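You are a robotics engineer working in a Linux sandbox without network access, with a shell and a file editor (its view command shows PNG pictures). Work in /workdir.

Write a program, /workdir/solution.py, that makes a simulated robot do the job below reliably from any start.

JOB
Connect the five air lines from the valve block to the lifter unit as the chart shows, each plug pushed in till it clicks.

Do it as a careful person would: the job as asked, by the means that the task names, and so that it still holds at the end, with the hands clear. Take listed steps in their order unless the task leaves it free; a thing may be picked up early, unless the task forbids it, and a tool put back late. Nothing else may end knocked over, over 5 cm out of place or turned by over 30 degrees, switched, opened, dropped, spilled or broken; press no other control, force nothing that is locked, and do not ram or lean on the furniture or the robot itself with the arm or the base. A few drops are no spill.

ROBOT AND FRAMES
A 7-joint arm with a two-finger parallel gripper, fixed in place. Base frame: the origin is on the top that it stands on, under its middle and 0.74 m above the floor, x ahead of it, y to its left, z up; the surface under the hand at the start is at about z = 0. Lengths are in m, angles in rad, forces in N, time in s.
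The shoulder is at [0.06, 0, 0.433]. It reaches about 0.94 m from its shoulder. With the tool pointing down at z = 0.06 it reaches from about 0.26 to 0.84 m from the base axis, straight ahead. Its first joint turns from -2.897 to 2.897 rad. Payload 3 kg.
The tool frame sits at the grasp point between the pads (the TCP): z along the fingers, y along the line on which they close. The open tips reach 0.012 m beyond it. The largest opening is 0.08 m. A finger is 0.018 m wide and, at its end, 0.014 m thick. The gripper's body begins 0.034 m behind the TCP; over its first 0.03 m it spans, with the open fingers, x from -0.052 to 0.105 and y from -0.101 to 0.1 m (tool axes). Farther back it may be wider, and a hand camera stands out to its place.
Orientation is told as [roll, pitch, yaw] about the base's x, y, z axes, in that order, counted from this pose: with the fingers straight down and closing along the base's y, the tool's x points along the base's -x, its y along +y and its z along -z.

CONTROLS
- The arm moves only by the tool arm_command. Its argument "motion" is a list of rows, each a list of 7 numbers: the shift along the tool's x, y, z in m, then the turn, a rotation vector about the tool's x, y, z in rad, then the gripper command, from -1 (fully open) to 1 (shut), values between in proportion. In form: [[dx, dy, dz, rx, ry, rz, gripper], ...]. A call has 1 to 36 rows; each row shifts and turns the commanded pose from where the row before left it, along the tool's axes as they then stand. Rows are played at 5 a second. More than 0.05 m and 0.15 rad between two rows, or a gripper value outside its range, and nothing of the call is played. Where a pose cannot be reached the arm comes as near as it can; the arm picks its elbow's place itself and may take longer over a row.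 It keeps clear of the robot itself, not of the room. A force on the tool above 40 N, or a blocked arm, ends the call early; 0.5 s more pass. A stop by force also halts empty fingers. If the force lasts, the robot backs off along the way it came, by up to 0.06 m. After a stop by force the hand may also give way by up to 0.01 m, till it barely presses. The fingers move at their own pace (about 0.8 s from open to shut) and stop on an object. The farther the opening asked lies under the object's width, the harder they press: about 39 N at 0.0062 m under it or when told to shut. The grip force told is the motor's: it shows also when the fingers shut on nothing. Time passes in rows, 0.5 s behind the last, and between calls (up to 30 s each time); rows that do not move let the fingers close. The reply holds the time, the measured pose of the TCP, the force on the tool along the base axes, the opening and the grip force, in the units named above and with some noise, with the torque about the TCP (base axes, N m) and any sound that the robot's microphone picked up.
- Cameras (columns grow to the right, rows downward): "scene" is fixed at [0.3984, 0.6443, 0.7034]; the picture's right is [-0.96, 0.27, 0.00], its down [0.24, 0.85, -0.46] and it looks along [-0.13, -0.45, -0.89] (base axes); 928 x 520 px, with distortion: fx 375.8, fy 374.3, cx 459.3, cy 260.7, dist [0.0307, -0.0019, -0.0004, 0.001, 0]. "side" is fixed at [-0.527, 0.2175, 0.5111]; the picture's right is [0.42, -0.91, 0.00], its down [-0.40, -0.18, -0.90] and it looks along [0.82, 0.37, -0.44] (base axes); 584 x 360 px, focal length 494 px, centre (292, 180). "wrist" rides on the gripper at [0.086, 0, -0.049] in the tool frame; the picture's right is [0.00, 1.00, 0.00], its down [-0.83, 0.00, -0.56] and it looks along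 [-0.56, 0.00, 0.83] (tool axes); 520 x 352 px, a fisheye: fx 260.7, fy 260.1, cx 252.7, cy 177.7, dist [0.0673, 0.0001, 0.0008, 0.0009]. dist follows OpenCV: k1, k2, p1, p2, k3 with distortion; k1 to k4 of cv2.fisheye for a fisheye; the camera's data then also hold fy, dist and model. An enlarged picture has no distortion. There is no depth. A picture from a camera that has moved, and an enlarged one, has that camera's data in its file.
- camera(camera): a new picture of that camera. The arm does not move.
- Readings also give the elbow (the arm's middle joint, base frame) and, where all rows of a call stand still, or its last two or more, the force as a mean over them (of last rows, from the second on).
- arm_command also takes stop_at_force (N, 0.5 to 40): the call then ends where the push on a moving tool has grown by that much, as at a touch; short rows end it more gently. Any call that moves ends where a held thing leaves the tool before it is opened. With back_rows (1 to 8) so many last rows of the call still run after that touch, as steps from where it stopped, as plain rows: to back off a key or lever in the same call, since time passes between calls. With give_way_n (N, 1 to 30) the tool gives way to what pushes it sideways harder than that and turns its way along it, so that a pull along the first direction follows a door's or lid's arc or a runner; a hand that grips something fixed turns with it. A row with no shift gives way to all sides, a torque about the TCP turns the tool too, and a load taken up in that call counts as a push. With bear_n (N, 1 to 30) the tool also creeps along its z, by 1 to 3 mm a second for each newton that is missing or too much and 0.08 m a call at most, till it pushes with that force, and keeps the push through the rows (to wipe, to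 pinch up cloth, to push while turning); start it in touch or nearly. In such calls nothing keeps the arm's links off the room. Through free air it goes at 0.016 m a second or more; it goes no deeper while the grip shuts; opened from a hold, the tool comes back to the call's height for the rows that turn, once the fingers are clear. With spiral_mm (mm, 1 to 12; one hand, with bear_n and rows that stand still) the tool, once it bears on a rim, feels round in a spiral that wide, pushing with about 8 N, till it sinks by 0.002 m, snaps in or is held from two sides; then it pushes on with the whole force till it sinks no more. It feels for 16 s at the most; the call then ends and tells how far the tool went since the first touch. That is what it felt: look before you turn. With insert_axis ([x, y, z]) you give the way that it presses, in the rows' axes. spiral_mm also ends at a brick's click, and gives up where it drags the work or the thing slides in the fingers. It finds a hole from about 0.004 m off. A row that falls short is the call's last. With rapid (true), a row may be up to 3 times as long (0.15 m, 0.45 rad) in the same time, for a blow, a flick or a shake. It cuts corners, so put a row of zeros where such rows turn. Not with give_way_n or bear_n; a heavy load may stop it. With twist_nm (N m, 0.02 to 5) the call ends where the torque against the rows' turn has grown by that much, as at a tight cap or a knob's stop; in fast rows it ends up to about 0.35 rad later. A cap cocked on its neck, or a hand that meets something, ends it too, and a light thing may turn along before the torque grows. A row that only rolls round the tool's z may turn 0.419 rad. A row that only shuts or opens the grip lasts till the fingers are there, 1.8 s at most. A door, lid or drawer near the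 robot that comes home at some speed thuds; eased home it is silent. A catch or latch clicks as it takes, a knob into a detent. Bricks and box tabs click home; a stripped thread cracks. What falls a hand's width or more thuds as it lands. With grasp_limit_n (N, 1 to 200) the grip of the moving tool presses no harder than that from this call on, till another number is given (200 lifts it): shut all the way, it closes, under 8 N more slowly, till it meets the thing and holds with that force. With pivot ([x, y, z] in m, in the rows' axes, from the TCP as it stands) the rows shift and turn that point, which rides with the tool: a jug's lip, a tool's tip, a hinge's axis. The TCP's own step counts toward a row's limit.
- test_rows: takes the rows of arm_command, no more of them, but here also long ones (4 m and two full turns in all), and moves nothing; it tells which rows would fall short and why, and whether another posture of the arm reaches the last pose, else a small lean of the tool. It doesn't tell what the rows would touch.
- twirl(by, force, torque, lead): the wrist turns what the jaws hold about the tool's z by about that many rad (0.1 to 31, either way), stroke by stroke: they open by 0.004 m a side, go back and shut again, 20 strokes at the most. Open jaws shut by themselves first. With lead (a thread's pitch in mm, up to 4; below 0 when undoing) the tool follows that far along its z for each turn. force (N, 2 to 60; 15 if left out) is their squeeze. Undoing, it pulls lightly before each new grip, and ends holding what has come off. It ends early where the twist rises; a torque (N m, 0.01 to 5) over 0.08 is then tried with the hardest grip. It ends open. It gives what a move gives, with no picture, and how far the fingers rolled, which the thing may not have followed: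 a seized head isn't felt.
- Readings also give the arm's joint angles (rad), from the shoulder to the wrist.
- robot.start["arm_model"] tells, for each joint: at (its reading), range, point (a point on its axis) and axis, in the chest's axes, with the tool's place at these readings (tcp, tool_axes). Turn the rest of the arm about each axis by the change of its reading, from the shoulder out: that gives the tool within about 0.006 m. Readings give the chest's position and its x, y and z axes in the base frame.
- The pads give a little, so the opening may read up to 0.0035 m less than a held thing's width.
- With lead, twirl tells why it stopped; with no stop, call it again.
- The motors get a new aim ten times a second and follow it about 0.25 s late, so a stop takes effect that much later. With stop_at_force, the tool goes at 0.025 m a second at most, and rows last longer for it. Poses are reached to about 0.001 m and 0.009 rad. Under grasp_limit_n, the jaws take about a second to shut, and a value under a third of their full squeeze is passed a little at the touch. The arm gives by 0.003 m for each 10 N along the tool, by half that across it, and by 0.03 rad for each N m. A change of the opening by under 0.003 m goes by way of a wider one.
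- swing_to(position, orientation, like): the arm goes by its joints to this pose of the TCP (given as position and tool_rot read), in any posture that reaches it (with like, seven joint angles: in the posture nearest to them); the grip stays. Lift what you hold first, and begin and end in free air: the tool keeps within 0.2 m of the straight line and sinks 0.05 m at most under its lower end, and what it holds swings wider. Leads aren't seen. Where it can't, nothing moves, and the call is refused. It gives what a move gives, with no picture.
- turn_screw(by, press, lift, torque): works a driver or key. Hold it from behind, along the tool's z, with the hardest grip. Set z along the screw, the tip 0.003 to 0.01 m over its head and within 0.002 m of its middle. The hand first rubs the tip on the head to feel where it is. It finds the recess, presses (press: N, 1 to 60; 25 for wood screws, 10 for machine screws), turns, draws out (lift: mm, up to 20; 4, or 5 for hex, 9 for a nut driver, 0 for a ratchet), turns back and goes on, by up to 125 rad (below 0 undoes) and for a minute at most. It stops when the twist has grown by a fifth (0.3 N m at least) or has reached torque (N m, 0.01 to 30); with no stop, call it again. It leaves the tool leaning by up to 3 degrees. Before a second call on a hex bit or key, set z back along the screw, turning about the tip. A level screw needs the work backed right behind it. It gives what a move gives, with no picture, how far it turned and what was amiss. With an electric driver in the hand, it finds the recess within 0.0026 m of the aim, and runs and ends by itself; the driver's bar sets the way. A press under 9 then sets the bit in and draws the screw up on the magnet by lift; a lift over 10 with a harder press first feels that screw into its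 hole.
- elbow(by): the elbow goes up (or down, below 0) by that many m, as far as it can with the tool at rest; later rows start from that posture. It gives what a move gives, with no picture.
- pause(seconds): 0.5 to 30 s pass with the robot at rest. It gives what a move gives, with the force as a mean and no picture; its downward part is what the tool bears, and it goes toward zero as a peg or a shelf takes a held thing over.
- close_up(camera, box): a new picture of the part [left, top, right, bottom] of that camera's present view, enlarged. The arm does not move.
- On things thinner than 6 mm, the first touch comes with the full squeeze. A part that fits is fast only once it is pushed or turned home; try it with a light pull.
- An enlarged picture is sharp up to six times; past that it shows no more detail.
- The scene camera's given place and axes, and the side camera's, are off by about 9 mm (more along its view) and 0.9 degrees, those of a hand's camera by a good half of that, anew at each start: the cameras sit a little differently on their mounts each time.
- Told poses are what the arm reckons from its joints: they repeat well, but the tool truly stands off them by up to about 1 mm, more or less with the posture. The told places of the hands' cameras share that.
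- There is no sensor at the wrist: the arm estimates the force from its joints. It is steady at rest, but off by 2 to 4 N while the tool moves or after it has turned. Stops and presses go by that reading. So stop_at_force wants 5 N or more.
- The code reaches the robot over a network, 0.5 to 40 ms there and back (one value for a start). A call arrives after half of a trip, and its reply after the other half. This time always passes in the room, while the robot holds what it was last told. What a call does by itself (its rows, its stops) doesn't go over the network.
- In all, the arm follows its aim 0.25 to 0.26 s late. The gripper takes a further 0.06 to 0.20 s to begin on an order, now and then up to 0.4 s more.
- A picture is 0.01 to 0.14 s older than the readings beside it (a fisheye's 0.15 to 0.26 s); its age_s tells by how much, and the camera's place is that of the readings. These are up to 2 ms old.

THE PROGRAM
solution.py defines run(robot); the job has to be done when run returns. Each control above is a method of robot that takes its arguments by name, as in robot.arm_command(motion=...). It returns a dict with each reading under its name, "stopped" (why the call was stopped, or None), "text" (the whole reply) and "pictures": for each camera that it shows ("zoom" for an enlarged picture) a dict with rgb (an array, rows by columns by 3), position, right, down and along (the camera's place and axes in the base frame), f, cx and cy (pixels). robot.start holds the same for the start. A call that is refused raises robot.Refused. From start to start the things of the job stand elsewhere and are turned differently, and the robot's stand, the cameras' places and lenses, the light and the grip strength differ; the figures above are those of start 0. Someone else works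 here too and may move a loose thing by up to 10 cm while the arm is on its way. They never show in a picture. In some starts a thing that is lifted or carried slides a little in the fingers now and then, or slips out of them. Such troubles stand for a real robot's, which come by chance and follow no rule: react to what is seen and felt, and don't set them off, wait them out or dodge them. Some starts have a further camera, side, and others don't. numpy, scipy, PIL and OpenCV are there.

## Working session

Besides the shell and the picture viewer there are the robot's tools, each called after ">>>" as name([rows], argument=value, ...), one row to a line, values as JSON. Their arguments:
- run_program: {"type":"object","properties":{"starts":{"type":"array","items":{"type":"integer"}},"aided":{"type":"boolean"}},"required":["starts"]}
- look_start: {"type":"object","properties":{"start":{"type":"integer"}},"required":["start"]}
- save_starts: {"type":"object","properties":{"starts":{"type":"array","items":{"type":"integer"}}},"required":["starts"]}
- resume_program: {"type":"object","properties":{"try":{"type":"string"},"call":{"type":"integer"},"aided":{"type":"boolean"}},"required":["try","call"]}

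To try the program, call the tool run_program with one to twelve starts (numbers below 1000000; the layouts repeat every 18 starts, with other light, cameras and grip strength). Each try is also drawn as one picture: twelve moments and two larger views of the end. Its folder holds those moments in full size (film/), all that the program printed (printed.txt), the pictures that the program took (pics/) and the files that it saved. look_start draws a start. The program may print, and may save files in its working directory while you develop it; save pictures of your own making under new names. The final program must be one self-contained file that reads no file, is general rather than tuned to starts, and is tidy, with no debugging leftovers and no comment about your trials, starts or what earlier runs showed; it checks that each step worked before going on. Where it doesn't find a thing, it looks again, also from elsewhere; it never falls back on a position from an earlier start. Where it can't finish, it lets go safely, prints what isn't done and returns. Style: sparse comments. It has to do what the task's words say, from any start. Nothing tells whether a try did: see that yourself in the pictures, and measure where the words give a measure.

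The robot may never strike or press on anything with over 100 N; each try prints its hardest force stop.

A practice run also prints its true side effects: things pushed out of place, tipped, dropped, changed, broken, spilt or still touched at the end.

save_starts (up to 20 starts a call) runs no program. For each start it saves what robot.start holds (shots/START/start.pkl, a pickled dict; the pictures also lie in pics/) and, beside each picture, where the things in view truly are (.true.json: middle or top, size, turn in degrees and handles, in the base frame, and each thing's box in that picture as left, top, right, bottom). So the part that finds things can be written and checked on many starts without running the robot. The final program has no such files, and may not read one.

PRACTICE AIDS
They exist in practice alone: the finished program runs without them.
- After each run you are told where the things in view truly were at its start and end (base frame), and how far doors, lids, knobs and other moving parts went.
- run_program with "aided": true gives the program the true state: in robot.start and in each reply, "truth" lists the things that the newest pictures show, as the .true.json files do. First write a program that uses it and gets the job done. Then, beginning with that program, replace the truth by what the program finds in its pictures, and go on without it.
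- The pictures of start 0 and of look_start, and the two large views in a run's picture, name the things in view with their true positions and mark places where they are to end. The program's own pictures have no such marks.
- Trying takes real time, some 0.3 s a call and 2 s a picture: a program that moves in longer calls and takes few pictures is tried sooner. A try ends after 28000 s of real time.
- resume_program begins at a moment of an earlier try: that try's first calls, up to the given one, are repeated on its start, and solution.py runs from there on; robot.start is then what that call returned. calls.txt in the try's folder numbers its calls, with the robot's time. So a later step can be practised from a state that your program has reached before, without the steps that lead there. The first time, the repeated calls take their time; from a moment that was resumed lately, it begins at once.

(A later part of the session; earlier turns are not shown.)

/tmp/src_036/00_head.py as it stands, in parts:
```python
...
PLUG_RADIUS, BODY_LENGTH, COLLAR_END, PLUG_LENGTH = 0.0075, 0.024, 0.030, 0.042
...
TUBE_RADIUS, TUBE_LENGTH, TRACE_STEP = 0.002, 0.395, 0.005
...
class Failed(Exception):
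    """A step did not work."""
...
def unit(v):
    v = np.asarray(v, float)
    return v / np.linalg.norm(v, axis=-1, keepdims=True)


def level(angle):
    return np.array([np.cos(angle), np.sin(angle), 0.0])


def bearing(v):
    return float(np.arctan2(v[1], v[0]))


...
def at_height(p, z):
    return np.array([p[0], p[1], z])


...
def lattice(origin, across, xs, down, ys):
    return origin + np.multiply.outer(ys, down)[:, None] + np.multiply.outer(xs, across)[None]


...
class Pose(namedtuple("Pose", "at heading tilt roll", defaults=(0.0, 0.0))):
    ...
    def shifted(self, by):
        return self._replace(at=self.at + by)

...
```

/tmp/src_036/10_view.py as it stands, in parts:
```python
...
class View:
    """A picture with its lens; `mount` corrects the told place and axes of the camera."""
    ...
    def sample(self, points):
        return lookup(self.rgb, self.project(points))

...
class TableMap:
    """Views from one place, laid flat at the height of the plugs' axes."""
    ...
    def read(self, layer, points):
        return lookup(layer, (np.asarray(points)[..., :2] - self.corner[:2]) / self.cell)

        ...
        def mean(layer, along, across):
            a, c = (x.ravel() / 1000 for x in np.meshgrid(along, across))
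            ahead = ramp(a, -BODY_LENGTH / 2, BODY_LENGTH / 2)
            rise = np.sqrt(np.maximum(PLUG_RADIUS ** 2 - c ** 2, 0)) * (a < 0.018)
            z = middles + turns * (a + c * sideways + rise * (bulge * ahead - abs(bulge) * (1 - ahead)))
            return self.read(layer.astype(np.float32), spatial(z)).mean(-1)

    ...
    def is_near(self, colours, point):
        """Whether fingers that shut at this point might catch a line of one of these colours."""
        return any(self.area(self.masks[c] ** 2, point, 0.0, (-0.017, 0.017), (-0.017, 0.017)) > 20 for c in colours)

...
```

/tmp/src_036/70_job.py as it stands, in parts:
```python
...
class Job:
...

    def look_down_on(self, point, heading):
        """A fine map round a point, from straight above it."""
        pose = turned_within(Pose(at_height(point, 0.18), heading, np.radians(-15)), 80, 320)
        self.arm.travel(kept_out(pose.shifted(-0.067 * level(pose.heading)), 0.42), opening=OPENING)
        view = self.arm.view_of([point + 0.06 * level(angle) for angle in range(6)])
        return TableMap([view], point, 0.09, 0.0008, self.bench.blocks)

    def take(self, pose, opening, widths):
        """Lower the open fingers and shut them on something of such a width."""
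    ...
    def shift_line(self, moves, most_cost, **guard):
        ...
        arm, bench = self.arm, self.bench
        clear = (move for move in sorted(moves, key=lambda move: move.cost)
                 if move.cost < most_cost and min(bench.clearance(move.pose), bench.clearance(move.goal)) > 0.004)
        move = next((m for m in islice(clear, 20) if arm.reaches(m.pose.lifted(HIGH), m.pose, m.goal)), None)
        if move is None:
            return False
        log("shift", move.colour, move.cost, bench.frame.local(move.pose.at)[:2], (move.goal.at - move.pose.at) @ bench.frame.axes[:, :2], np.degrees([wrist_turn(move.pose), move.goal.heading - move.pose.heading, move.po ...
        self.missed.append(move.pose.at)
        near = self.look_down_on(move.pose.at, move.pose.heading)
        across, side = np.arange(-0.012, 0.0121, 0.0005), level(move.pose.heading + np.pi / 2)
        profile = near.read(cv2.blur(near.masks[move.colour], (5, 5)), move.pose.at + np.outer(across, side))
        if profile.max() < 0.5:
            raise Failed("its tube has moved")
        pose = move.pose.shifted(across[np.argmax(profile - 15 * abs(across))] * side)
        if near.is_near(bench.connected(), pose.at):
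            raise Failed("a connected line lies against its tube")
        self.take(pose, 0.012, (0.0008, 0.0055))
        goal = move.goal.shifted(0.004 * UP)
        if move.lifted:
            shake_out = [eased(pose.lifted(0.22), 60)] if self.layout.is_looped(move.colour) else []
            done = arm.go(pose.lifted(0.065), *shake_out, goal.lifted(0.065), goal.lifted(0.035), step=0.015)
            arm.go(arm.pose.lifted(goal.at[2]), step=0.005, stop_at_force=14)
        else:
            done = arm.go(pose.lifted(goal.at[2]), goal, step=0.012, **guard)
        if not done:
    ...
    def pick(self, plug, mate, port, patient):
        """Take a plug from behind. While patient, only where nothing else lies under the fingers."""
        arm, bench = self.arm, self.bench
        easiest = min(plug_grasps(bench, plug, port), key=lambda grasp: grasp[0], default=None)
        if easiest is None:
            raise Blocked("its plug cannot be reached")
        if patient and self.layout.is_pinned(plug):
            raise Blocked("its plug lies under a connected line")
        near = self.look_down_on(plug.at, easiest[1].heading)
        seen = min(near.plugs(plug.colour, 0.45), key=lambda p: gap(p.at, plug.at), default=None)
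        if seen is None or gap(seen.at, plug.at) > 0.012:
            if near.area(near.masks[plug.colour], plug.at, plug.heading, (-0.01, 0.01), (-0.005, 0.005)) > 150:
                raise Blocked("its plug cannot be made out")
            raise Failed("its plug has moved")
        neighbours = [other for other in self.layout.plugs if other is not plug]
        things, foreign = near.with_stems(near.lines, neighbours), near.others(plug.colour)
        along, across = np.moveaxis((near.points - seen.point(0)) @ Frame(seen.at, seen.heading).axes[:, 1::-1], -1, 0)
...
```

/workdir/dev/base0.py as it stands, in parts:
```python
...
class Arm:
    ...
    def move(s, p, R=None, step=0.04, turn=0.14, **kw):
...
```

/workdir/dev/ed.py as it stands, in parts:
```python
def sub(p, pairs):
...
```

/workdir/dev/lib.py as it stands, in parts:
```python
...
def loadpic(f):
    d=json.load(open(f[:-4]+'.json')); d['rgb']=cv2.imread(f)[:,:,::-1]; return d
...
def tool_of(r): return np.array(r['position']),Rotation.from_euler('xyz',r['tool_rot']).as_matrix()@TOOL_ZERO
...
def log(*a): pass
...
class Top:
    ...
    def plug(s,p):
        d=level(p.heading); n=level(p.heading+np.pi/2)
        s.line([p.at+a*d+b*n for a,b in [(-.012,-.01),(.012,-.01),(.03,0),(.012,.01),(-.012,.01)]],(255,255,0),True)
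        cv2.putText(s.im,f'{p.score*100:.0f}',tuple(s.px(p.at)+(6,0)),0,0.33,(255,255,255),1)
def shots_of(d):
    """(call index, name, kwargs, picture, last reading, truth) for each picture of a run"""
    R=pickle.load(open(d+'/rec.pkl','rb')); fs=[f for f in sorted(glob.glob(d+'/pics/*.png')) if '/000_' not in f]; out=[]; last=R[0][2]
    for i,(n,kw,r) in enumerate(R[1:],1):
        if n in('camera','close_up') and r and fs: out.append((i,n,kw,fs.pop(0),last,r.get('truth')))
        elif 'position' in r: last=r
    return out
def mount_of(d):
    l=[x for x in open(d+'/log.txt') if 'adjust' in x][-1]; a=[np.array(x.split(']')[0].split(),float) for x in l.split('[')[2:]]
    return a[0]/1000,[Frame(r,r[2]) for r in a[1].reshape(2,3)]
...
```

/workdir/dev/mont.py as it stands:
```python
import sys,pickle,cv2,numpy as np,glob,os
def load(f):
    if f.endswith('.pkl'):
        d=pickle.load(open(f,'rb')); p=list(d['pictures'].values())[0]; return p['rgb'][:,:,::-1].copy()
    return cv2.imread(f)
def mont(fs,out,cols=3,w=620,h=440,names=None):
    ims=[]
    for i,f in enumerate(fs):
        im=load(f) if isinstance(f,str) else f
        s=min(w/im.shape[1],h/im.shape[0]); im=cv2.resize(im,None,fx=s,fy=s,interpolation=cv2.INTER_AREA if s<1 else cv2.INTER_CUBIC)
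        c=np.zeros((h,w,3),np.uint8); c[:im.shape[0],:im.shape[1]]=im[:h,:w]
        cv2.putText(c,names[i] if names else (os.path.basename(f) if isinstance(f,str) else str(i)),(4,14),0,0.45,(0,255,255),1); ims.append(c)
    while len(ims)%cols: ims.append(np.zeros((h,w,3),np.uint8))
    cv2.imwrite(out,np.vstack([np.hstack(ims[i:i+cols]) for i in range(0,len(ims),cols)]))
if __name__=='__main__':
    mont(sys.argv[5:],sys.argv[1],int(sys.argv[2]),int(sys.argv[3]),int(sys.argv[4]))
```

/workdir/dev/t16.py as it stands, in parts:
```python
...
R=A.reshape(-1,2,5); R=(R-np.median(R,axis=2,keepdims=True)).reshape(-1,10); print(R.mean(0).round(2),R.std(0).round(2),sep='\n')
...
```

```bash
cd /workdir; cat src/10_view.py; cat dev/t17.py; cat dev/final.py
```

```text
# ---------------------------------------------------------------- pictures

class View:
    """A picture with its lens; `mount` corrects the told place and axes of the camera."""

    def __init__(self, picture, mount=np.zeros(6), tool=None):
        self.picture, self.tool = picture, tool
        self.rgb = np.asarray(picture["rgb"], np.float32)
        self.focal = np.array([picture["f"], picture.get("fy", picture["f"])])
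        self.centre = np.array([picture["cx"], picture["cy"]]) - 0.5
        told = np.column_stack([picture[k] for k in ("right", "down", "along")])
        self.told = np.array(picture["position"], float), Rotation.from_matrix(told).as_matrix()
        self.remount(mount)

    def remount(self, mount):
        at, axes = self.told
        self.at = at + axes @ mount[:3]
        self.axes = axes @ Rotation.from_rotvec(mount[3:]).as_matrix()

    def project(self, points):
        q = (np.asarray(points) - self.at) @ self.axes
        xy = q[..., :2] / np.maximum(q[..., 2:], 1e-4)
        r2 = (xy ** 2).sum(-1, keepdims=True) + 1e-12
        model, k = self.picture.get("model"), self.picture.get("dist")
        if model == "fisheye":
            t = np.arctan(np.sqrt(r2))
            xy = xy * t * np.polyval([*k[::-1], 1], t * t) / np.sqrt(r2)
        elif k is not None:
            r2 = np.minimum(r2, 6)
            skew = np.array([k[3], k[2]])
            xy = xy * (np.polyval([k[4], k[1], k[0], 1], r2) + 2 * (xy @ skew)[..., None]) + r2 * skew
        return xy * self.focal + self.centre

    def ray(self, pixel):
        xy = (np.asarray(pixel, float) - self.centre) / self.focal
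        if self.picture.get("model") == "fisheye":
            dist = np.asarray(self.picture["dist"], float)
            xy = cv2.fisheye.undistortPoints(xy[None, None], np.eye(3), dist)[0, 0]
        return unit(self.axes @ (*xy, 1.0))

    def sample(self, points):
        return lookup(self.rgb, self.project(points))

    def inside(self, pixels):
        return np.all((pixels >= 1) & (pixels <= np.array(self.rgb.shape[1::-1]) - 2), axis=-1)

    def past_fingers(self, points):
        """Whether the line of sight to each point stays on the camera's side of the finger tips."""
        if self.tool is None:
            return np.ones(np.shape(points)[:-1], bool)
        at, axes = self.tool
        edge = at + axes @ (0.013, 0.0, 0.016) - self.at
        return (points - self.at) @ np.cross(axes[:, 1], edge) > 0


def hues(rgb):
    """How surely each pixel is red, blue, yellow or green, from 0 to 1."""
    r, g, b = np.moveaxis(rgb / (rgb.sum(-1, keepdims=True) + 20), -1, 0)
    return {"red": ramp(r - np.maximum(g, b), 0.14, 0.26),
            "blue": ramp(b - np.maximum(r, g), 0.05, 0.15),
            "yellow": ramp(np.minimum(r, g) - b, 0.15, 0.23),
            "green": ramp(np.minimum(g - r, 2 * (g - b)), 0.05, 0.14)}


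def behind_box(eye, points, low, high):
    """Whether a box hides each point from the eye (all in the box's axes)."""
    with np.errstate(divide="ignore", invalid="ignore"):
        a, b = (low - eye) / (points - eye), (high - eye) / (points - eye)
    near, far = np.minimum(a, b).max(-1), np.maximum(a, b).min(-1)
    return (near <= far) & (near <= 1) & (far >= 0)


class Plug(namedtuple("Plug", "colour at heading score tube", defaults=(None,))):
    """A loose plug: its body's middle, the way that its stem points, and points along its tube."""

    def point(self, from_rear):
        return self.at + (from_rear - BODY_LENGTH / 2) * level(self.heading)


class TableMap:
    """Views from one place, laid flat at the height of the plugs' axes."""

    def __init__(self, views, middle, half, cell, blocks=(), height=PLUG_RADIUS):
        self.eye, self.cell = views[0].at, cell
        self.corner = at_height(middle, height) - (half, half, 0)
        steps = np.arange(0, 2 * half, cell)
        self.points = points = lattice(self.corner, level(0), steps, level(np.pi / 2), steps)
        self.rgb, self.seen = np.zeros(points.shape, np.float32), np.zeros(points.shape[:2], bool)
        for view in views:
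            pixels = view.project(points)
            shown = view.inside(pixels) & view.past_fingers(points)
            self.rgb[shown] = lookup(view.rgb, pixels)[shown]
            self.seen |= shown
        rest = points[self.seen]
        hidden = behind_box(self.eye, rest, *STAND)
        for block in blocks:
            low, high = (-BLOCK_HALF - 0.006, -0.5, 0), (BLOCK_HALF + 0.006, 0.005, BLOCK_TOP + 0.005)
            hidden |= behind_box(block.local(self.eye), block.local(rest), np.array(low), np.array(high))
        self.seen[self.seen] = ~hidden
        self.masks = hues(self.rgb)
        coloured = np.max(list(self.masks.values()), axis=0)
        value = self.rgb.max(-1)
        self.shade = value / self.table_brightness(value, self.seen & (coloured < 0.3))
        self.masks["black"] = ramp(self.shade, 0.6, 0.42) * (1 - coloured)
        self.masks = {c: (m * self.seen).astype(np.float32) for c, m in self.masks.items()}
        self.lines = np.max(list(self.masks.values()), axis=0)
        warmth = (self.rgb[..., 0] - self.rgb[..., 2]) / (self.rgb.sum(-1) + 20)
        bare = self.seen & (self.lines < 0.1)
        usual = np.median(warmth[bare]) if bare.any() else 0.0
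        self.metal = (ramp(abs(warmth - usual), 0.025, 0.06) * (1 - self.lines) * self.seen).astype(np.float32)

    def table_brightness(self, value, bare):
        size = value.shape[::-1]
        fill = np.percentile(value[bare], 70) if bare.any() else 128
        small = cv2.resize(np.where(bare, value, fill).astype(np.uint8), None, fx=self.cell / 0.004,
                           fy=self.cell / 0.004, interpolation=cv2.INTER_AREA)
        return np.maximum(cv2.resize(cv2.medianBlur(small, 17), size).astype(np.float32), 0.4 * fill + 1)

    def read(self, layer, points):
        return lookup(layer, (np.asarray(points)[..., :2] - self.corner[:2]) / self.cell)

    def plug_scores(self, colour, places, headings):
        """How well a plug's outline fits at each place (rows) and heading (columns)."""
        own = self.masks[colour]
        doubt = np.maximum(self.lines - own, ~self.seen)
        turns = np.exp(1j * np.asarray(headings))[None, :, None]
        middles = flat(places)[:, None, None]
        slant = (middles.mean() - flat(self.eye)) / (self.eye[2] - self.corner[2]) / turns
        widen = np.hypot(1, slant.imag)
        sideways, bulge = (1j + slant.imag * slant) / widen, slant.real / widen

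        def mean(layer, along, across):
            a, c = (x.ravel() / 1000 for x in np.meshgrid(along, across))
            ahead = ramp(a, -BODY_LENGTH / 2, BODY_LENGTH / 2)
            rise = np.sqrt(np.maximum(PLUG_RADIUS ** 2 - c ** 2, 0)) * (a < 0.018)
            z = middles + turns * (a + c * sideways + rise * (bulge * ahead - abs(bulge) * (1 - ahead)))
            return self.read(layer.astype(np.float32), spatial(z)).mean(-1)

        body = mean(own + 0.55 * doubt, [-11, -9, -5, 0, 5, 9, 11], [-6.5, -4, 0, 4, 6.5])
        flanks = mean(own + 0.2 * doubt, [-11, -6, 0, 6, 11], [-12, -9.5, 9.5, 12])
        shoulders = mean(own, [-17, -14.5], [-6, 6])
        front = mean(own, [14, 16], [-5, 0, 5])
        tube = mean(own + 0.4 * doubt, [-16, -20, -24, -28], [0])
        stem = mean(self.metal - own, [16, 19, 23, 27], [-1.5, 1.5])
        widths = [mean(own, along, [-8, -4, 0, 4, 8]) for along in ([-6, 6], [-34, -22], [22, 34])]
        no_neck = ramp(np.maximum(widths[1], widths[2]) / (widths[0] + 1e-3), 0.5, 0.9)
        return body - 0.7 * flanks - 0.25 * (shoulders + front) + 0.2 * (tube + stem) - 0.4 * no_neck - 0.3

    def plugs(self, colour, least=0.5):
        kernel = disc(0.007 / self.cell).astype(np.float32)
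        fill = cv2.filter2D(self.masks[colour], -1, kernel / kernel.sum())
        fill = cv2.GaussianBlur(fill, (0, 0), 0.003 / self.cell)
        fill -= 0.5 * cv2.blur(self.masks[colour], (int(0.05 / self.cell),) * 2)
        peaks = np.argwhere((fill > 0.3) & (fill == cv2.dilate(fill, disc(0.008 / self.cell))))
        found = []
        for row, column in sorted(peaks, key=lambda p: -fill[tuple(p)])[:12]:
            at, heading = self.corner + np.array([column, row, 0]) * self.cell, 0.0
            for step, turn, turns in ((0.002, 10, 18), (0.0006, 2, 6)):
                offsets = np.arange(-3, 4) * step
                places = lattice(at, level(0), offsets, level(np.pi / 2), offsets).reshape(-1, 3)
                headings = heading + np.radians(np.arange(-turns, turns + 1) * turn)
                scores = self.plug_scores(colour, places, headings)
                weights = np.exp((scores - scores.max()) / (0.01 if turn < 10 else 1e-5))
                at = weights.sum(1) @ places / weights.sum()
                heading = float(np.angle(weights.sum(0) @ np.exp(1j * headings)))
            found.append(Plug(colour, at, heading, float(scores.max())))
        return distinct(p for p in found if p.score >= least)

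    def trace(self, plug):
        """Points along the tube that leaves a plug, TRACE_STEP apart, as far as it can be followed."""
        own = self.masks[plug.colour]
        gain = cv2.GaussianBlur(np.maximum(own, 0.45 * self.lines), (0, 0), 0.0012 / self.cell) - 0.3
        bends = np.radians(np.linspace(-24, 24, 9))
        paths = np.array([[flat(plug.point(0))]])
        ways, scores, best, top = np.array([plug.heading + np.pi]), np.zeros(1), paths[0], 0.0
        for _ in range(round(TUBE_LENGTH / TRACE_STEP)):
            ways = np.add.outer(ways, bends)
            tips = paths[:, -1:] + TRACE_STEP * np.exp(1j * ways)
            scores = (scores[:, None] + self.read(gain, spatial(tips)) - 3 * bends ** 2).ravel()
            tips, ways, order = tips.ravel(), ways.ravel(), np.argsort(-scores)
            states = np.round(np.column_stack([tips.real / 0.0015, tips.imag / 0.0015, ways / 0.15]))[order]
            keep = order[np.sort(np.unique(states, axis=0, return_index=True)[1])[:60]]
            paths, ways, scores = np.column_stack([paths[keep // len(bends)], tips[keep]]), ways[keep], scores[keep]
            if scores[0] > top:
                best, top = paths[0], scores[0]
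        return spatial(best)

    def cover(self, plug, colour):
        """How much of a plug's tube (m) a line of that colour hides."""
        fine = np.linspace(plug.tube, np.roll(plug.tube, 1, axis=0), 4, endpoint=False)[:, 1:].reshape(-1, 3)
        if not len(fine):
            return 0.0
        hidden = self.read(self.masks[colour], fine) * (1 - self.read(self.masks[plug.colour], fine))
        return float(hidden.sum()) * TRACE_STEP / 4

    def others(self, colour):
        return np.max([self.masks[c] for c in COLOURS if c != colour], axis=0) * (1 - self.masks[colour])

    def with_stems(self, layer, plugs):
        layer = layer.astype(np.float32)
        for plug, (end, width) in product(plugs, ((COLLAR_END - 0.006, 0.014), (PLUG_LENGTH - 0.002, 0.008))):
            a, b = (np.round((plug.point(s) - self.corner)[:2] / self.cell).astype(int).tolist() for s in (0.008, end))
            cv2.line(layer, a, b, 3.0, round(width / self.cell))
        return layer

    def room(self, layer):
        """For each place, how far (m) the nearest thing in a layer is."""
        solid = cv2.GaussianBlur(layer, (0, 0), 0.001 / self.cell) > 0.5
        return np.minimum(cv2.distanceTransform((~solid).astype(np.uint8), cv2.DIST_L2, 3) * self.cell, 1)

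    def area(self, layer, at, heading, along, across):
        """The area (mm²) that a layer fills within these bounds along and across a heading."""
        xs, ys = (np.arange(low, high, 0.001) + 0.0005 for low, high in (along, across))
        return float(self.read(layer, lattice(at, level(heading), xs, level(heading + np.pi / 2), ys)).sum())

    def is_near(self, colours, point):
        """Whether fingers that shut at this point might catch a line of one of these colours."""
        return any(self.area(self.masks[c] ** 2, point, 0.0, (-0.017, 0.017), (-0.017, 0.017)) > 20 for c in colours)

    def crosses_stem(self, plug):
        """Whether a tube lies across a plug's stem."""
        strips = ((-0.012, -0.008), (-0.002, 0.002), (0.008, 0.012))
        return all(self.area(self.lines, plug.point(0), plug.heading, (0.028, PLUG_LENGTH), s) > 2.5 for s in strips)


def distinct(plugs, apart=0.013):
    kept = []
    for plug in sorted(plugs, key=lambda p: -p.score):
        if all(gap(plug.at, other.at) > apart for other in kept):
            kept.append(plug)
    return kept


from lib import *
F=[];N=[]
for a in sys.argv[1:]:
    dd,cs=a.split(':'); r,s=dd.split('_'); d=f'/workdir/runs/{int(r):03d}_start{s}'; S=shots_of(d); M,B=mount_of(d); R=pickle.load(open(d+'/rec.pkl','rb'))
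    for c in map(int,cs.split(',')):
        x=[s for s in S if s[0]<=c][-1]; at,ax=tool_of(R[c][2]); v=View(loadpic(x[3]),M,tool_of(x[4]))
        P=lattice(at_height(at,0.002),unit(at_height(ax[:,1],0)),np.arange(-.03,.03,.0002),unit(at_height(ax[:,0],0)),np.arange(-.03,.03,.0002))
        im=v.sample(P).astype(np.uint8)[:,:,::-1].copy()
        for sg in(-1,1): cv2.rectangle(im,(150+sg*30,105),(150+sg*100,195),(255,255,0),1)
        F.append(im); N.append(f'{c} {((v.at-at)@ax).round(2)}')
        for i in range(c-3,c+1): print(i,np.round(R[i][2].get('position',0),4),R[i][2].get('ft_force'),R[i][2].get('width'),(R[i][2].get('stopped') or '')[:40])
mont(F,'/workdir/v/m.png',len(F),300,300,N)
import glob,re,ast
src=''.join(open(f).read() for f in sorted(glob.glob('/workdir/src/[0-9]*.py')))
src=''.join(l for l in src.splitlines(True) if not re.match(r'\s*(for .*: )?log\(',l))
assert not re.search(r'(?<![.\w])log\(',src)
open('/workdir/solution.py','w').write(src); T=ast.parse(src)
names=re.findall(r'\w+',src)
defs={n.name for n in ast.walk(T) if isinstance(n,(ast.FunctionDef,ast.ClassDef))}|{n.id for n in ast.walk(T) if isinstance(n,ast.Name) and isinstance(n.ctx,ast.Store)}|{a.name for n in ast.walk(T) if isinstance(n,ast.ImportFrom) for a in n.names}
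print('once:',[d for d in defs if names.count(d)==1])
for f in (n for n in ast.walk(T) if isinstance(n,ast.FunctionDef)):
    st={n.id for n in ast.walk(f) if isinstance(n,ast.Name) and isinstance(n.ctx,ast.Store)}|{a.arg for a in f.args.args}; ld={n.id for n in ast.walk(f) if isinstance(n,ast.Name) and isinstance(n.ctx,ast.Load)}
    if st-ld-{'_','self'}: print(f.name,st-ld-{'_','self'})
L=src.splitlines(); print(len(L),'lines; long:',[(i+1,len(l)) for i,l in enumerate(L) if len(l)>120])
```

```bash
cd /workdir; cat src/00_head.py; cat src/50_arm.py; cat dev/ed.py; cat dev/s.py
```

```text
"""Connect the five air lines from the valve block to the lifter unit as the chart shows.

The hand camera finds the ports, their labels, the chart and the plugs. Each line is lifted clear of the others by one
plug, which goes into the right-hand block; its other plug then goes into the left-hand one.
"""
from collections import Counter, namedtuple
from contextlib import contextmanager, suppress
from functools import cache, partial
from itertools import combinations, islice, permutations, product

import cv2
import numpy as np
from scipy.optimize import least_squares, linear_sum_assignment
from scipy.spatial.transform import Rotation

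UP = np.array([0.0, 0.0, 1.0])
COLOURS = ("red", "blue", "yellow", "black", "green")
NUMBERS, LETTERS = "12345", "ABCDE"

# A plug, measured from the rear face of its coloured body.
PLUG_RADIUS, BODY_LENGTH, COLLAR_END, PLUG_LENGTH = 0.0075, 0.024, 0.030, 0.042
STEM_LENGTH = PLUG_LENGTH - COLLAR_END
TUBE_RADIUS, TUBE_LENGTH, TRACE_STEP = 0.002, 0.395, 0.005
NECK = 0.082  # so much tube is stiff enough to carry the plug

# The blocks and their ports.
PORT_PITCH, PORT_HEIGHT = 0.04, 0.042
HOLE_RADIUS, RING_RADIUS, BRASS_RADIUS = 0.004, 0.007, 0.009
BLOCK_HALF, BLOCK_TOP, VALVE_SETBACK, VALVE_TOP = 0.1, 0.068, 0.026, 0.12

# The robot; its stand and its hand are boxes, given by two corners.
SHOULDER = np.array([0.06, 0.0, 0.433])
STAND = np.array([[-0.2, -0.14, 0.06], [0.16, 0.23, 0.1]])
MAST_BEARING = np.radians(125)
TOOL_ZERO = np.diag([-1.0, 1.0, -1.0])
HAND = np.array([[[-0.009, -0.027, -0.034], [0.009, 0.027, 0.012]],
                 [[-0.024, -0.103, -0.1], [0.024, 0.103, -0.034]],
                 [[-0.052, -0.02, -0.085], [0.0, 0.02, -0.05]],
                 [[0.024, -0.02, -0.075], [0.105, 0.02, -0.034]]])
CAMERA, CAMERA_AXIS = np.array([0.086, 0.0, -0.049]), np.array([-0.56, 0.0, 0.83])
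FINGER = 0.014
PAD_OUTLINE = np.array([[9, 2, 9.7], [9, 9.4, 9.7], [9, 9.4, -5.7],
                        [9, 8.1, -5.7], [-8.1, 8.1, -5.7], [-8.1, 2, -5.7]]) / 1000  # y counts from the pad's face
LEAST_TURN = np.radians(-30)

# The handling.
TILT, OPENING, GRASP_FROM_REAR = np.radians(12), 0.029, 0.009
ARC_MARGIN = 0.03  # between a loose plug and a connected line
PUSHES = (20, 25, 28)  # N
ON_TABLE, LOW, HIGH, HOISTED = 0.014, 0.085, 0.14, 0.48  # heights of the TCP


class Failed(Exception):
    """A step did not work."""


class Stuck(Exception):
    """The job cannot go on."""


class Blocked(Failed):
    """A plug cannot be taken where it lies."""


# ---------------------------------------------------------------- geometry

def unit(v):
    v = np.asarray(v, float)
    return v / np.linalg.norm(v, axis=-1, keepdims=True)


def level(angle):
    return np.array([np.cos(angle), np.sin(angle), 0.0])


def bearing(v):
    return float(np.arctan2(v[1], v[0]))


def wrap(angle):
    return (angle + np.pi) % (2 * np.pi) - np.pi


def at_height(p, z):
    return np.array([p[0], p[1], z])


def gap(a, b):
    return float(np.hypot(a[0] - b[0], a[1] - b[1]))


def flat(points):
    """Places on the table as complex numbers."""
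    return np.asarray(points) @ (1, 1j, 0)


def spatial(places):
    return np.stack([np.real(places), np.imag(places), np.full(np.shape(places), PLUG_RADIUS)], -1)


def way_of(offsets):
    return np.exp(1j * np.angle(offsets))


def excess(x):
    return np.maximum(x, 0)


def ramp(x, low, high):
    return np.clip((x - low) / (high - low), 0, 1)


def lattice(origin, across, xs, down, ys):
    return origin + np.multiply.outer(ys, down)[:, None] + np.multiply.outer(xs, across)[None]


def disc(radius):
    return cv2.getStructuringElement(cv2.MORPH_ELLIPSE, (2 * int(round(radius)) + 1,) * 2)


def lookup(image, xy):
    """Bilinear values of an image at an array of (column, row) places."""
    xy = np.asarray(xy, np.float32)
    grid = np.ascontiguousarray(xy.reshape(-1, xy.shape[-2], 2))
    out = cv2.remap(image, grid, None, cv2.INTER_LINEAR, borderMode=cv2.BORDER_REPLICATE)
    return out.reshape(xy.shape[:-1] + image.shape[2:])


class Frame:
    """Axes on the table for someone facing ports: u to the right, v out of the ports, z up."""

    def __init__(self, origin, heading):
        self.origin, self.heading = at_height(origin, 0.0), float(heading)
        self.out, self.right = level(heading), level(heading + np.pi / 2)
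        self.axes = np.column_stack([self.right, self.out, UP])

    def point(self, u, v, z=0.0):
        return self.origin + self.axes @ (u, v, z)

    def local(self, p):
        return (np.asarray(p) - self.origin) @ self.axes

    def port(self, index):
        return self.point((index - 2) * PORT_PITCH, 0.0, PORT_HEIGHT)


class Pose(namedtuple("Pose", "at heading tilt roll", defaults=(0.0, 0.0))):
    """The camera side faces `heading`; `tilt` points the fingers away from it, `roll` to its left."""

    @property
    def axes(self):
        turn = Rotation.from_euler("ZXY", [self.heading, self.roll, self.tilt]).as_matrix()
        return turn @ np.diag([1.0, -1.0, -1.0])

    def shifted(self, by):
        return self._replace(at=self.at + by)

    def lifted(self, z):
        return self._replace(at=at_height(self.at, z))


# ---------------------------------------------------------------- the arm

class Arm:
    def __init__(self, robot):
        self.robot, self.reading = robot, robot.start
        self.opening = robot.start["width"]
        self.mount = np.zeros(6)
        self.heard = ""
        self.pose = self.measured()

    def tool(self):
        turn = Rotation.from_euler("xyz", self.reading["tool_rot"]).as_matrix()
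        return np.array(self.reading["position"], float), turn @ TOOL_ZERO

    def tool_at(self, joints):
        model = self.robot.start["arm_model"]
        at, axes = np.array(model["tcp"]), np.array(model["tool_axes"]).T
        for i in reversed(range(len(joints))):
            turn = Rotation.from_rotvec((joints[i] - model["at"][i]) * unit(model["axis"][i])).as_matrix()
            at, axes = model["point"][i] + turn @ (at - model["point"][i]), turn @ axes
        return at + self.reading["chest position"], axes

    def measured(self):
        at, axes = self.tool()
        heading, roll, tilt = Rotation.from_matrix(axes @ np.diag([1.0, -1.0, -1.0])).as_euler("ZXY")
        wound = bearing(at - SHOULDER) + np.pi - self.reading["joint angles"][6]
        return Pose(at, wound + wrap(heading - wound), tilt, roll)

    def force(self):
        return np.array(self.reading.get("mean force", self.reading["ft_force"]), float)

    def holds_plug(self):
        return self.opening == 0 and self.reading["width"] > 0.008

    def rows(self, poses, step, turn):
        rows, here = [], self.pose
        for goal in poses:
            a, b = np.r_[here.at, here[1:]], np.r_[goal.at, goal[1:]]
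            count = max(1, int(np.ceil(max(np.linalg.norm((b - a)[:3]) / step, np.linalg.norm((b - a)[3:]) / turn))))
            for x in np.linspace(a, b, count + 1)[1:]:
                there = Pose(x[:3], *x[3:])
                rotation = Rotation.from_matrix(here.axes.T @ there.axes).as_rotvec()
                grip = np.clip(1 - self.opening / 0.04, -1, 1)
                rows.append(np.r_[(there.at - here.at) @ here.axes, rotation, grip].tolist())
                here = there
        return rows

    def note(self, reply):
        self.reading = reply
        self.heard += " " + str(reply.get("heard", ""))

    def go(self, *poses, step=0.045, turn=0.13, rest=0, opening=None, **options):
        """Move through the poses; False if the robot stopped or fell short on the way."""
        if opening is not None:
            self.opening = opening
        rows = self.rows(poses + poses[-1:] * rest, step, turn)
        for first in range(0, len(rows), 36):
            self.note(self.robot.arm_command(motion=rows[first:first + 36], **options))
            if self.reading["stopped"] or "out of reach" in self.reading["text"] or "bear_n" in options:
                self.pose = self.measured()
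                return False
        self.pose = poses[-1]
        return True

    def travel(self, pose, height=HIGH, **options):
        """Take the empty hand to a pose, over everything on the table."""
        pose = within_reach(pose)
        over = [p.lifted(height) for p in (self.pose, pose) if p.at[2] < height - 0.005]
        return self.go(*over, pose, rest=2, **options)

    def reaches(self, *poses):
        return "would fall short" not in self.robot.test_rows(motion=self.rows(poses, 1.0, 0.8))["text"]

    def swing(self, at, axes, like):
        turn = Rotation.from_matrix(axes @ TOOL_ZERO).as_euler("xyz")
        try:
            self.note(self.robot.swing_to(position=at.tolist(), orientation=turn.tolist(), like=like))
        except self.robot.Refused:
            return False
        self.pose = self.measured()
        return True

    def bend_to(self, joints):
        return self.swing(*self.tool_at(joints), joints.tolist())

    def unfold(self, pose):
        """Swing to a pose high above the table, in a posture with the elbow up."""
        like = [bearing(pose.at - SHOULDER), 0.3, 0.0, 2.0, 0.0, 0.7, min(np.pi - wrist_turn(pose), 2.0)]
        return self.swing(pose.at, pose.axes, like)

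    def clear_mast(self, pose):
        """Unfold to a pose. An arm that is bent round the mast on its stand first stands up, step by step."""
        self.go(self.pose.lifted(pose.at[2]))
        visited, upright = [], (self.reading["joint angles"][0], 0.0, 0.0, 0.6)
        while not self.unfold(pose):
            visited.append(np.array(self.reading["joint angles"]))
            log("straighten", visited[-1].round(2), self.pose.at)
            near = (visited[-1] + [*step, 0, 0, 0] for step in product((0, -0.3, 0.3), repeat=4))
            fresh = [q for q in near if abs(q - visited).max(1).min() > 0.2 and self.tool_at(q)[0][2] > 0.33]
            fresh.sort(key=lambda q: np.linalg.norm(q[:4] - upright))
            if len(visited) > 20 or not any(map(self.bend_to, fresh)):
                raise Stuck("the arm does not get clear of its mast")

    def soar(self, pose):
        """Take the empty hand to a pose high above the table, and leave the arm at ease there."""
        for _ in range(12):
            if self.travel(pose) or self.pose.at[2] > 0.22:
                break
            if not self.go(self.pose.shifted(0.044 * UP)):
                self.bend_to(np.add(self.reading["joint angles"], (0, -0.1, 0, 0, 0, 0, 0)))
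        else:
            raise Stuck("the arm does not get clear of the table")
        log("soar", np.round(self.reading["joint angles"], 2))
        self.unfold(pose)
        log("    ", np.round(self.reading["joint angles"], 2))

    def view(self, box=None):
        if box is None:
            picture = self.robot.camera(camera="wrist")["pictures"]["wrist"]
        else:
            picture = self.robot.close_up(camera="wrist", box=[int(round(x)) for x in box])["pictures"]["zoom"]
        return View(picture, self.mount, self.tool())

    def enlarged(self, pixels, margin):
        """An enlarged square picture that takes in these pixels of the hand camera."""
        size = np.array(self.robot.start["pictures"]["wrist"]["rgb"].shape[1::-1])
        pixels = np.clip(pixels, 0, size)
        half = min(np.ptp(pixels, axis=0).max() / 2 + margin, 140)
        middle = np.clip((pixels.min(0) + pixels.max(0)) / 2, half, size - half)
        return self.view(np.r_[middle - half, middle + half])

    def view_of(self, points, margin=10):
        first, (at, axes) = self.robot.start, self.tool()
        turn = Rotation.from_euler("xyz", first["tool_rot"]).as_matrix() @ TOOL_ZERO
        as_at_first = (np.asarray(points) - at) @ axes @ turn.T + first["position"]
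        return self.enlarged(View(first["pictures"]["wrist"], self.mount).project(as_at_first), margin)


def sub(p, pairs):
    p='/workdir/src/'+p; s=open(p).read()
    for a,b in pairs:
        if isinstance(a,tuple):
            i=s.index(a[0]); j=s.index(a[1],i) if a[1] else len(s); s=s[:i]+b+s[j:]
        else:
            assert s.count(a)==1,(p,a,s.count(a)); s=s.replace(a,b)
    open(p,'w').write(s)
"""s.py run [starts] : condensed logs"""
import sys,glob,re
for d in sorted(glob.glob(f'/workdir/runs/{int(sys.argv[1]):03d}_start*')):
    s=d.split('start')[1]
    if len(sys.argv)>2 and s not in sys.argv[2:]: continue
    out=[]; last=''
    for l in open(d+'/log.txt'):
        g=re.match(r'\[(\d+) (\d+)s\] +(.*)',l)
        if not g: out.append(l[:110]); continue
        c,t,x=g.groups()
        if x.startswith('====='):
            o=''.join({'black':'k'}.get(w,w[0]) for w in x.split()[2:])
            if not last.endswith(o): out.append('<'+o+'>')
            last=o
        elif x.startswith('connect'): out.append(f'{c}:'+x.split()[1][:3]+x.split()[2])
        elif x.startswith('clear'): out.append(f'{c}:clear')
        elif x.startswith('shift'): out.append('~'+x.split()[1][:3]+('^' if 'True' in x else ''))
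        elif x.startswith('BLOCKED'): out.append('B('+x.split()[-1]+')')
        elif x.startswith('MISSING'): out.append('M')
        elif x[:4].isupper() and x[:2].isalpha(): out.append(f'**{c}:{x.replace('FAILED ','').replace('the fingers ','')[:40]}**')
        elif x.startswith('>'):
            if 'heard: snap' in x and 'pop' not in x: out.append('ok')
            elif 'approached as far as the arm can: row 1' not in x or len(x)>70: out.append(f'[{c}:'+x[2:].replace('stopped in row','').replace('the force on the tool','F').replace('(the readings are from after the stop)','').replace('out of reach, approached as far as the arm can','OOR')[:70]+']')
        elif x.startswith('real'): out.append(f'END {t}s {x}')
    t=' '.join(out); print('==',s,t if len(t)<1100 else t[:1000]+' ... '+t[-60:])
```

```bash
cd /workdir/dev; cat lib.py | head -60; grep -h "shift\|FAILED" ../runs/036_start10817/log.txt | head -30
```

```text
import glob,json,pickle,os,sys,time
for _f in sorted(glob.glob('/workdir/src/[0-9]*.py')): exec(compile(open(_f).read(),_f,'exec'))
from mont import mont
def loadpic(f):
    d=json.load(open(f[:-4]+'.json')); d['rgb']=cv2.imread(f)[:,:,::-1]; return d
def truth_plugs(s):
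    seen={}
    for f in glob.glob(f'/workdir/shots/{s%18}/pics/*.true.json'):
        for t in json.load(open(f))['things']:
            if 'plug' in t['name']: seen[(t['name'],tuple(t['centre']))]=t
    out=[]
    for t in seen.values():
        h=np.radians(t['yaw']+90)
        if s%18==10 and 'black' in t['name']: h+=np.pi
        out.append(Plug(t['name'].split()[0],np.array(t['centre'])-0.009*level(h),wrap(h),1))
    return out
def tool_of(r): return np.array(r['position']),Rotation.from_euler('xyz',r['tool_rot']).as_matrix()@TOOL_ZERO
def draw_map(m,plugs,up=1):
    im=(m.rgb*(0.4+0.6*m.seen[...,None])).astype(np.uint8)[:,:,::-1].copy()
    im=cv2.resize(im,None,fx=up,fy=up)
    px=lambda p: tuple(int(x) for x in (((p-m.corner)[:2]/m.cell+0.5)*up))
    for p in plugs:
        d=level(p.heading); n=level(p.heading+np.pi/2)
        cv2.polylines(im,[np.array([px(p.at+a*d+b*n) for a,b in [(-.012,-.009),(.012,-.009),(.03,0),(.012,.009),(-.012,.009)]])],True,(255,255,0),1)
    im=im[::-1].copy()
    for p in plugs:
        x,y=px(p.at); cv2.putText(im,f'{p.colour[:3]}{p.score:.2f}',(x+8,im.shape[0]-y),0,0.35,(255,255,255),1)
    return im
def log(*a): pass
np.set_printoptions(precision=3,suppress=True,linewidth=200)
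def survey(d):
    S=pickle.load(open(d+'/survey.pkl','rb')); B=[Frame(*b) for b in S['blocks']]
    f=Frame((B[0].origin+B[1].origin)/2,bearing(B[0].out+B[1].out))
    return B,f,[View(p,S['mount'],t) for p,t in S['over']],[View(p,S['mount'],t) for p,t in S['chart']]
class Top:
    """picture in the frame's axes: blocks at the top"""
    def __init__(s,m,f,cell=0.002,U=0.42,V0=-0.03,V1=0.45):
        s.f,s.cell,s.U,s.V0=f,cell,U,V0
        P=lattice(f.point(0,0),f.right,np.arange(-U,U,cell),f.out,np.arange(V0,V1,cell))
        s.im=(m.read(m.rgb,P)*(0.5+0.5*m.read(m.seen.astype(np.float32),P)[...,None])).astype(np.uint8)[:,:,::-1].copy()
    def px(s,p):
        q=s.f.local(p); return np.round(np.stack([(q[...,0]+s.U),(q[...,1]-s.V0)],-1)/s.cell).astype(np.int32)
    def line(s,pts,col=(255,255,255),closed=False): cv2.polylines(s.im,[s.px(np.array(pts))],closed,col,1)
    def plug(s,p):
        d=level(p.heading); n=level(p.heading+np.pi/2)
        s.line([p.at+a*d+b*n for a,b in [(-.012,-.01),(.012,-.01),(.03,0),(.012,.01),(-.012,.01)]],(255,255,0),True)
        cv2.putText(s.im,f'{p.score*100:.0f}',tuple(s.px(p.at)+(6,0)),0,0.33,(255,255,255),1)
def shots_of(d):
    """(call index, name, kwargs, picture, last reading, truth) for each picture of a run"""
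    R=pickle.load(open(d+'/rec.pkl','rb')); fs=[f for f in sorted(glob.glob(d+'/pics/*.png')) if '/000_' not in f]; out=[]; last=R[0][2]
    for i,(n,kw,r) in enumerate(R[1:],1):
        if n in('camera','close_up') and r and fs: out.append((i,n,kw,fs.pop(0),last,r.get('truth')))
        elif 'position' in r: last=r
    return out
def mount_of(d):
    l=[x for x in open(d+'/log.txt') if 'adjust' in x][-1]; a=[np.array(x.split(']')[0].split(),float) for x in l.split('[')[2:]]
    return a[0]/1000,[Frame(r,r[2]) for r in a[1].reshape(2,3)]
def held(pattern):
    out=[]
    for d in sorted(glob.glob(pattern)):
[272 391s] FAILED yellow neither its plug nor its tube can be reached
[286 401s] shift yellow -12.42 [-0.194  0.12 ] [0.085 0.135] [188.   0.   0.] False
[305 427s] shift yellow -4.14 [-0.092  0.244] [0.144 0.069] [199.   0.   0.] False
[311 438s] FAILED yellow the fingers did not shut on it
[327 459s] FAILED yellow the fingers did not shut on it
[337 470s] shift yellow -9.092 [-0.107  0.26 ] [0.135 0.086] [174.   0.   0.] False
[343 479s] FAILED yellow the fingers did not shut on it
[351 489s] shift yellow -2.076 [-0.128  0.262] [ 0.158 -0.027] [137.   0.  10.] False
[365 510s] shift yellow -5.921 [-0.057  0.212] [0.013 0.038] [117.   0.   0.] True
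[370 518s] FAILED yellow the fingers did not shut on it
```

```bash
cd /workdir/dev; python - <<'E'
from ed import sub
sub('10_view.py',[('''    def cover(self, plug, colour):''','''    def tube_offset(self, colour, point, heading):
        """The way from a point to the middle of a tube that passes it along this heading; None if there is none."""
        across, side = np.arange(-0.014, 0.0141, 0.0005), level(heading + np.pi / 2)
        strip = lattice(point, side, across, level(heading), np.linspace(-0.009, 0.009, 7))
        profile = cv2.GaussianBlur(self.read(self.masks[colour], strip), (21, 1), 3).mean(0)
        return across[np.argmax(profile - 10 * abs(across))] * side if profile.max() > 0.25 else None

    def cover(self, plug, colour):''')])
sub('70_job.py',[(('        near = self.look_down_on(move.pose.at, move.pose.heading)','        if near.is_near('),'''        near = self.look_down_on(move.pose.at, move.pose.heading, TUBE_RADIUS)
        offset = near.tube_offset(move.colour, move.pose.at, move.pose.heading)
        if offset is None:
            raise Failed("its tube has moved")
        pose = move.pose.shifted(offset)
'''),('self.take(pose, 0.012, (0.0008','self.take(pose, 0.014, (0.0008'),
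('def look_down_on(self, point, heading):','def look_down_on(self, point, heading, height):'),
('point, 0.09, 0.0008, self.bench.blocks)','point, 0.09, 0.0008, self.bench.blocks, height)'),
('self.look_down_on(plug.at, easiest[1].heading)','self.look_down_on(plug.at, easiest[1].heading, PLUG_RADIUS)')])
E
cat > t18.py <<'E'
from lib import *
import re
F=[];N=[]
for d in sorted(glob.glob('/workdir/runs/03[36]_start*')):
    L=open(d+'/log.txt').read().splitlines()
    sh=[(int(re.match(r'\[(\d+)',l).group(1)),l.split()[3]) for l in L if re.match(r'\[\d+ \d+s\] shift',l)]
    if not sh: continue
    S=shots_of(d); M,B=mount_of(d); R=pickle.load(open(d+'/rec.pkl','rb'))
    for c,col in sh:
        x=[s for s in S if s[0]>c][0]
        k=next((i for i in range(x[0],x[0]+5) if R[i][1].get('stop_at_force')),None)
        if k is None: continue
        at,ax=tool_of(R[k-1][2]); at=tool_of(R[k][2])[0]; v=View(loadpic(x[3]),M,tool_of(x[4])); h=bearing(ax[:,0])
        m=TableMap([v],at,0.09,0.0008,B,0.002)
        o=m.tube_offset(col,at,h)
        across, side = np.arange(-0.014, 0.0141, 0.0005), level(h + np.pi / 2)
        strip = lattice(at, side, across, level(h), np.linspace(-0.009, 0.009, 7))
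        pm = cv2.GaussianBlur(m.read(m.masks[col], strip), (21, 1), 3).mean(0).max()
        off=None if o is None else o@unit(at_height(ax[:,1],0))*1000
        print(d[-10:],c,col,off and round(off,1),round(float(pm),2),R[k+1][2].get('width'),R[k+2][2].get('width'))
        if off is None or abs(off)>1.4:
            P=lattice(at_height(at,0.002),unit(at_height(ax[:,1],0)),np.arange(-.03,.03,.0002),unit(at_height(ax[:,0],0)),np.arange(-.03,.03,.0002))
            im=v.sample(P).astype(np.uint8)[:,:,::-1].copy(); s=int((off or 0)*5)
            for sg in(-1,1): cv2.rectangle(im,(150+s+sg*35,105),(150+s+sg*105,195),(255,255,0),1)
            F.append(im); N.append(f'{d[-5:]}:{c} {off and round(off,1)}')
mont(F[:18],'/workdir/v/m.png',6,220,220,N[:18])
E
python t18.py
```

```text
_start5404 138 black -1.0 0.67 0.003 0.003
_start5404 155 blue 1.0 0.78 0.003 0.003
_start7294 82 black -1.0 0.71 0.0029 0.0029
_start7294 234 blue -1.0 0.77 0.003 0.003
_start9001 126 green -1.0 0.75 0.0027 0.0027
_start9001 232 black 0.5 0.74 0.003 0.003
_start9002 122 green -1.0 0.76 0.0027 0.0027
_start9002 180 yellow -1.0 0.81 0.0027 0.0027
_start9003 65 green 1.0 0.8 0.009 0.0031
_start9003 104 yellow -1.5 0.81 0.0031 0.0031
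_start9006 151 green -2.0 0.77 0.0122 0.0028
_start9008 68 green -1.5 0.78 0.0027 0.0027
_start9008 85 green 2.0 0.79 0.0031 0.0031
_start9008 128 red 2.5 0.8 0.0027 0.0027
_start9008 143 red 1.5 0.79 0.0031 0.0031
_start9008 181 yellow 0.5 0.81 0.0031 0.0031
_start9009 119 red 0.5 0.77 0.0025 0.0025
_start9010 72 green -0.5 0.73 0.0025 0.0025
_start9010 86 red -0.0 0.78 0.0025 0.0023
_start9010 124 yellow 0.5 0.8 0.0025 0.0025
_start9010 140 yellow -1.5 0.8 0.0025 0.0025
_start9010 178 green -0.0 0.76 0.0023 0.0023
_start9014 47 red -0.0 0.78 0.0125 0.0029
_start9014 126 green -1.0 0.77 0.0029 0.0029
_start9014 182 yellow -1.5 0.78 0.0031 0.0031
_start9015 157 yellow -0.0 0.82 0.0024 0.0024
_start9017 192 black -0.0 0.76 0.0024 0.0024
_start9017 245 green 1.5 0.79 0.0119 0.0028
_start9017 317 yellow -1.0 0.79 0.0024 0.0024
_start9017 333 yellow -0.0 0.8 0.0024 0.0024
start10800 115 green -0.5 0.78 0.0123 0.0031
start10800 155 green -0.5 0.79 0.0026 0.0026
start10800 210 red 1.5 0.79 0.0024 0.0024
start10804 68 black 0.5 0.67 0.0026 0.0026
start10805 66 red 1.0 0.79 0.0027 0.0027
start10805 82 blue -0.0 0.77 0.0027 0.0027
start10805 248 black 0.5 0.79 0.0024 0.0024
start10807 111 yellow 1.0 0.78 0.003 0.003
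start10807 210 red -0.0 0.78 0.0034 0.0032
start10808 113 red -0.0 0.79 0.0021 0.0021
start10808 128 red -1.0 0.78 0.0065 0.0025
start10808 186 yellow -0.0 0.79 0.0124 0.0029
start10809 38 black -1.0 0.73 0.0119 0.0031
start10809 79 black -0.0 0.8 0.0031 0.0031
start10809 95 black -1.5 0.76 0.0027 0.0027
start10809 130 green -1.0 0.76 0.0031 0.0031
start10809 210 red -0.5 0.76 0.0031 0.0031
start10809 244 red 1.5 0.78 0.0027 0.0027
start10809 261 red 0.5 0.77 0.0031 0.0031
start10810 77 green -1.0 0.74 0.0025 0.0025
start10810 176 green -0.0 0.77 0.0027 0.0027
start10811 47 red 1.0 0.81 0.0115 0.0028
start10811 127 green 1.5 0.73 0.0118 0.0028
start10812 115 green -0.5 0.76 0.0116 0.0032
start10812 218 green -2.5 0.77 0.0027 0.0027
start10812 243 green -0.0 0.77 0.003 0.003
start10813 47 black -0.5 0.8 0.0122 0.003
start10813 65 black 1.5 0.73 0.0023 0.0023
start10813 100 green -2.0 0.78 0.0023 0.0023
start10813 180 green 0.5 0.78 0.0023 0.0023
start10813 239 red -1.0 0.8 0.003 0.003
start10813 256 red 1.5 0.78 0.0027 0.0027
start10816 104 green -1.5 0.75 0.0119 0.0032
start10816 143 green -2.0 0.78 0.0031 0.0031
start10816 220 red -0.5 0.79 0.0031 0.0031
start10817 286 yellow -0.5 0.78 0.0115 0.0025
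start10817 305 yellow -1.5 0.78 0.0115 0.0
start10817 337 yellow -2.0 0.78 0.0125 0.0
start10817 351 yellow 2.5 0.76 0.003 0.003
start10817 365 yellow -3.0 0.78 0.0 0.008
```

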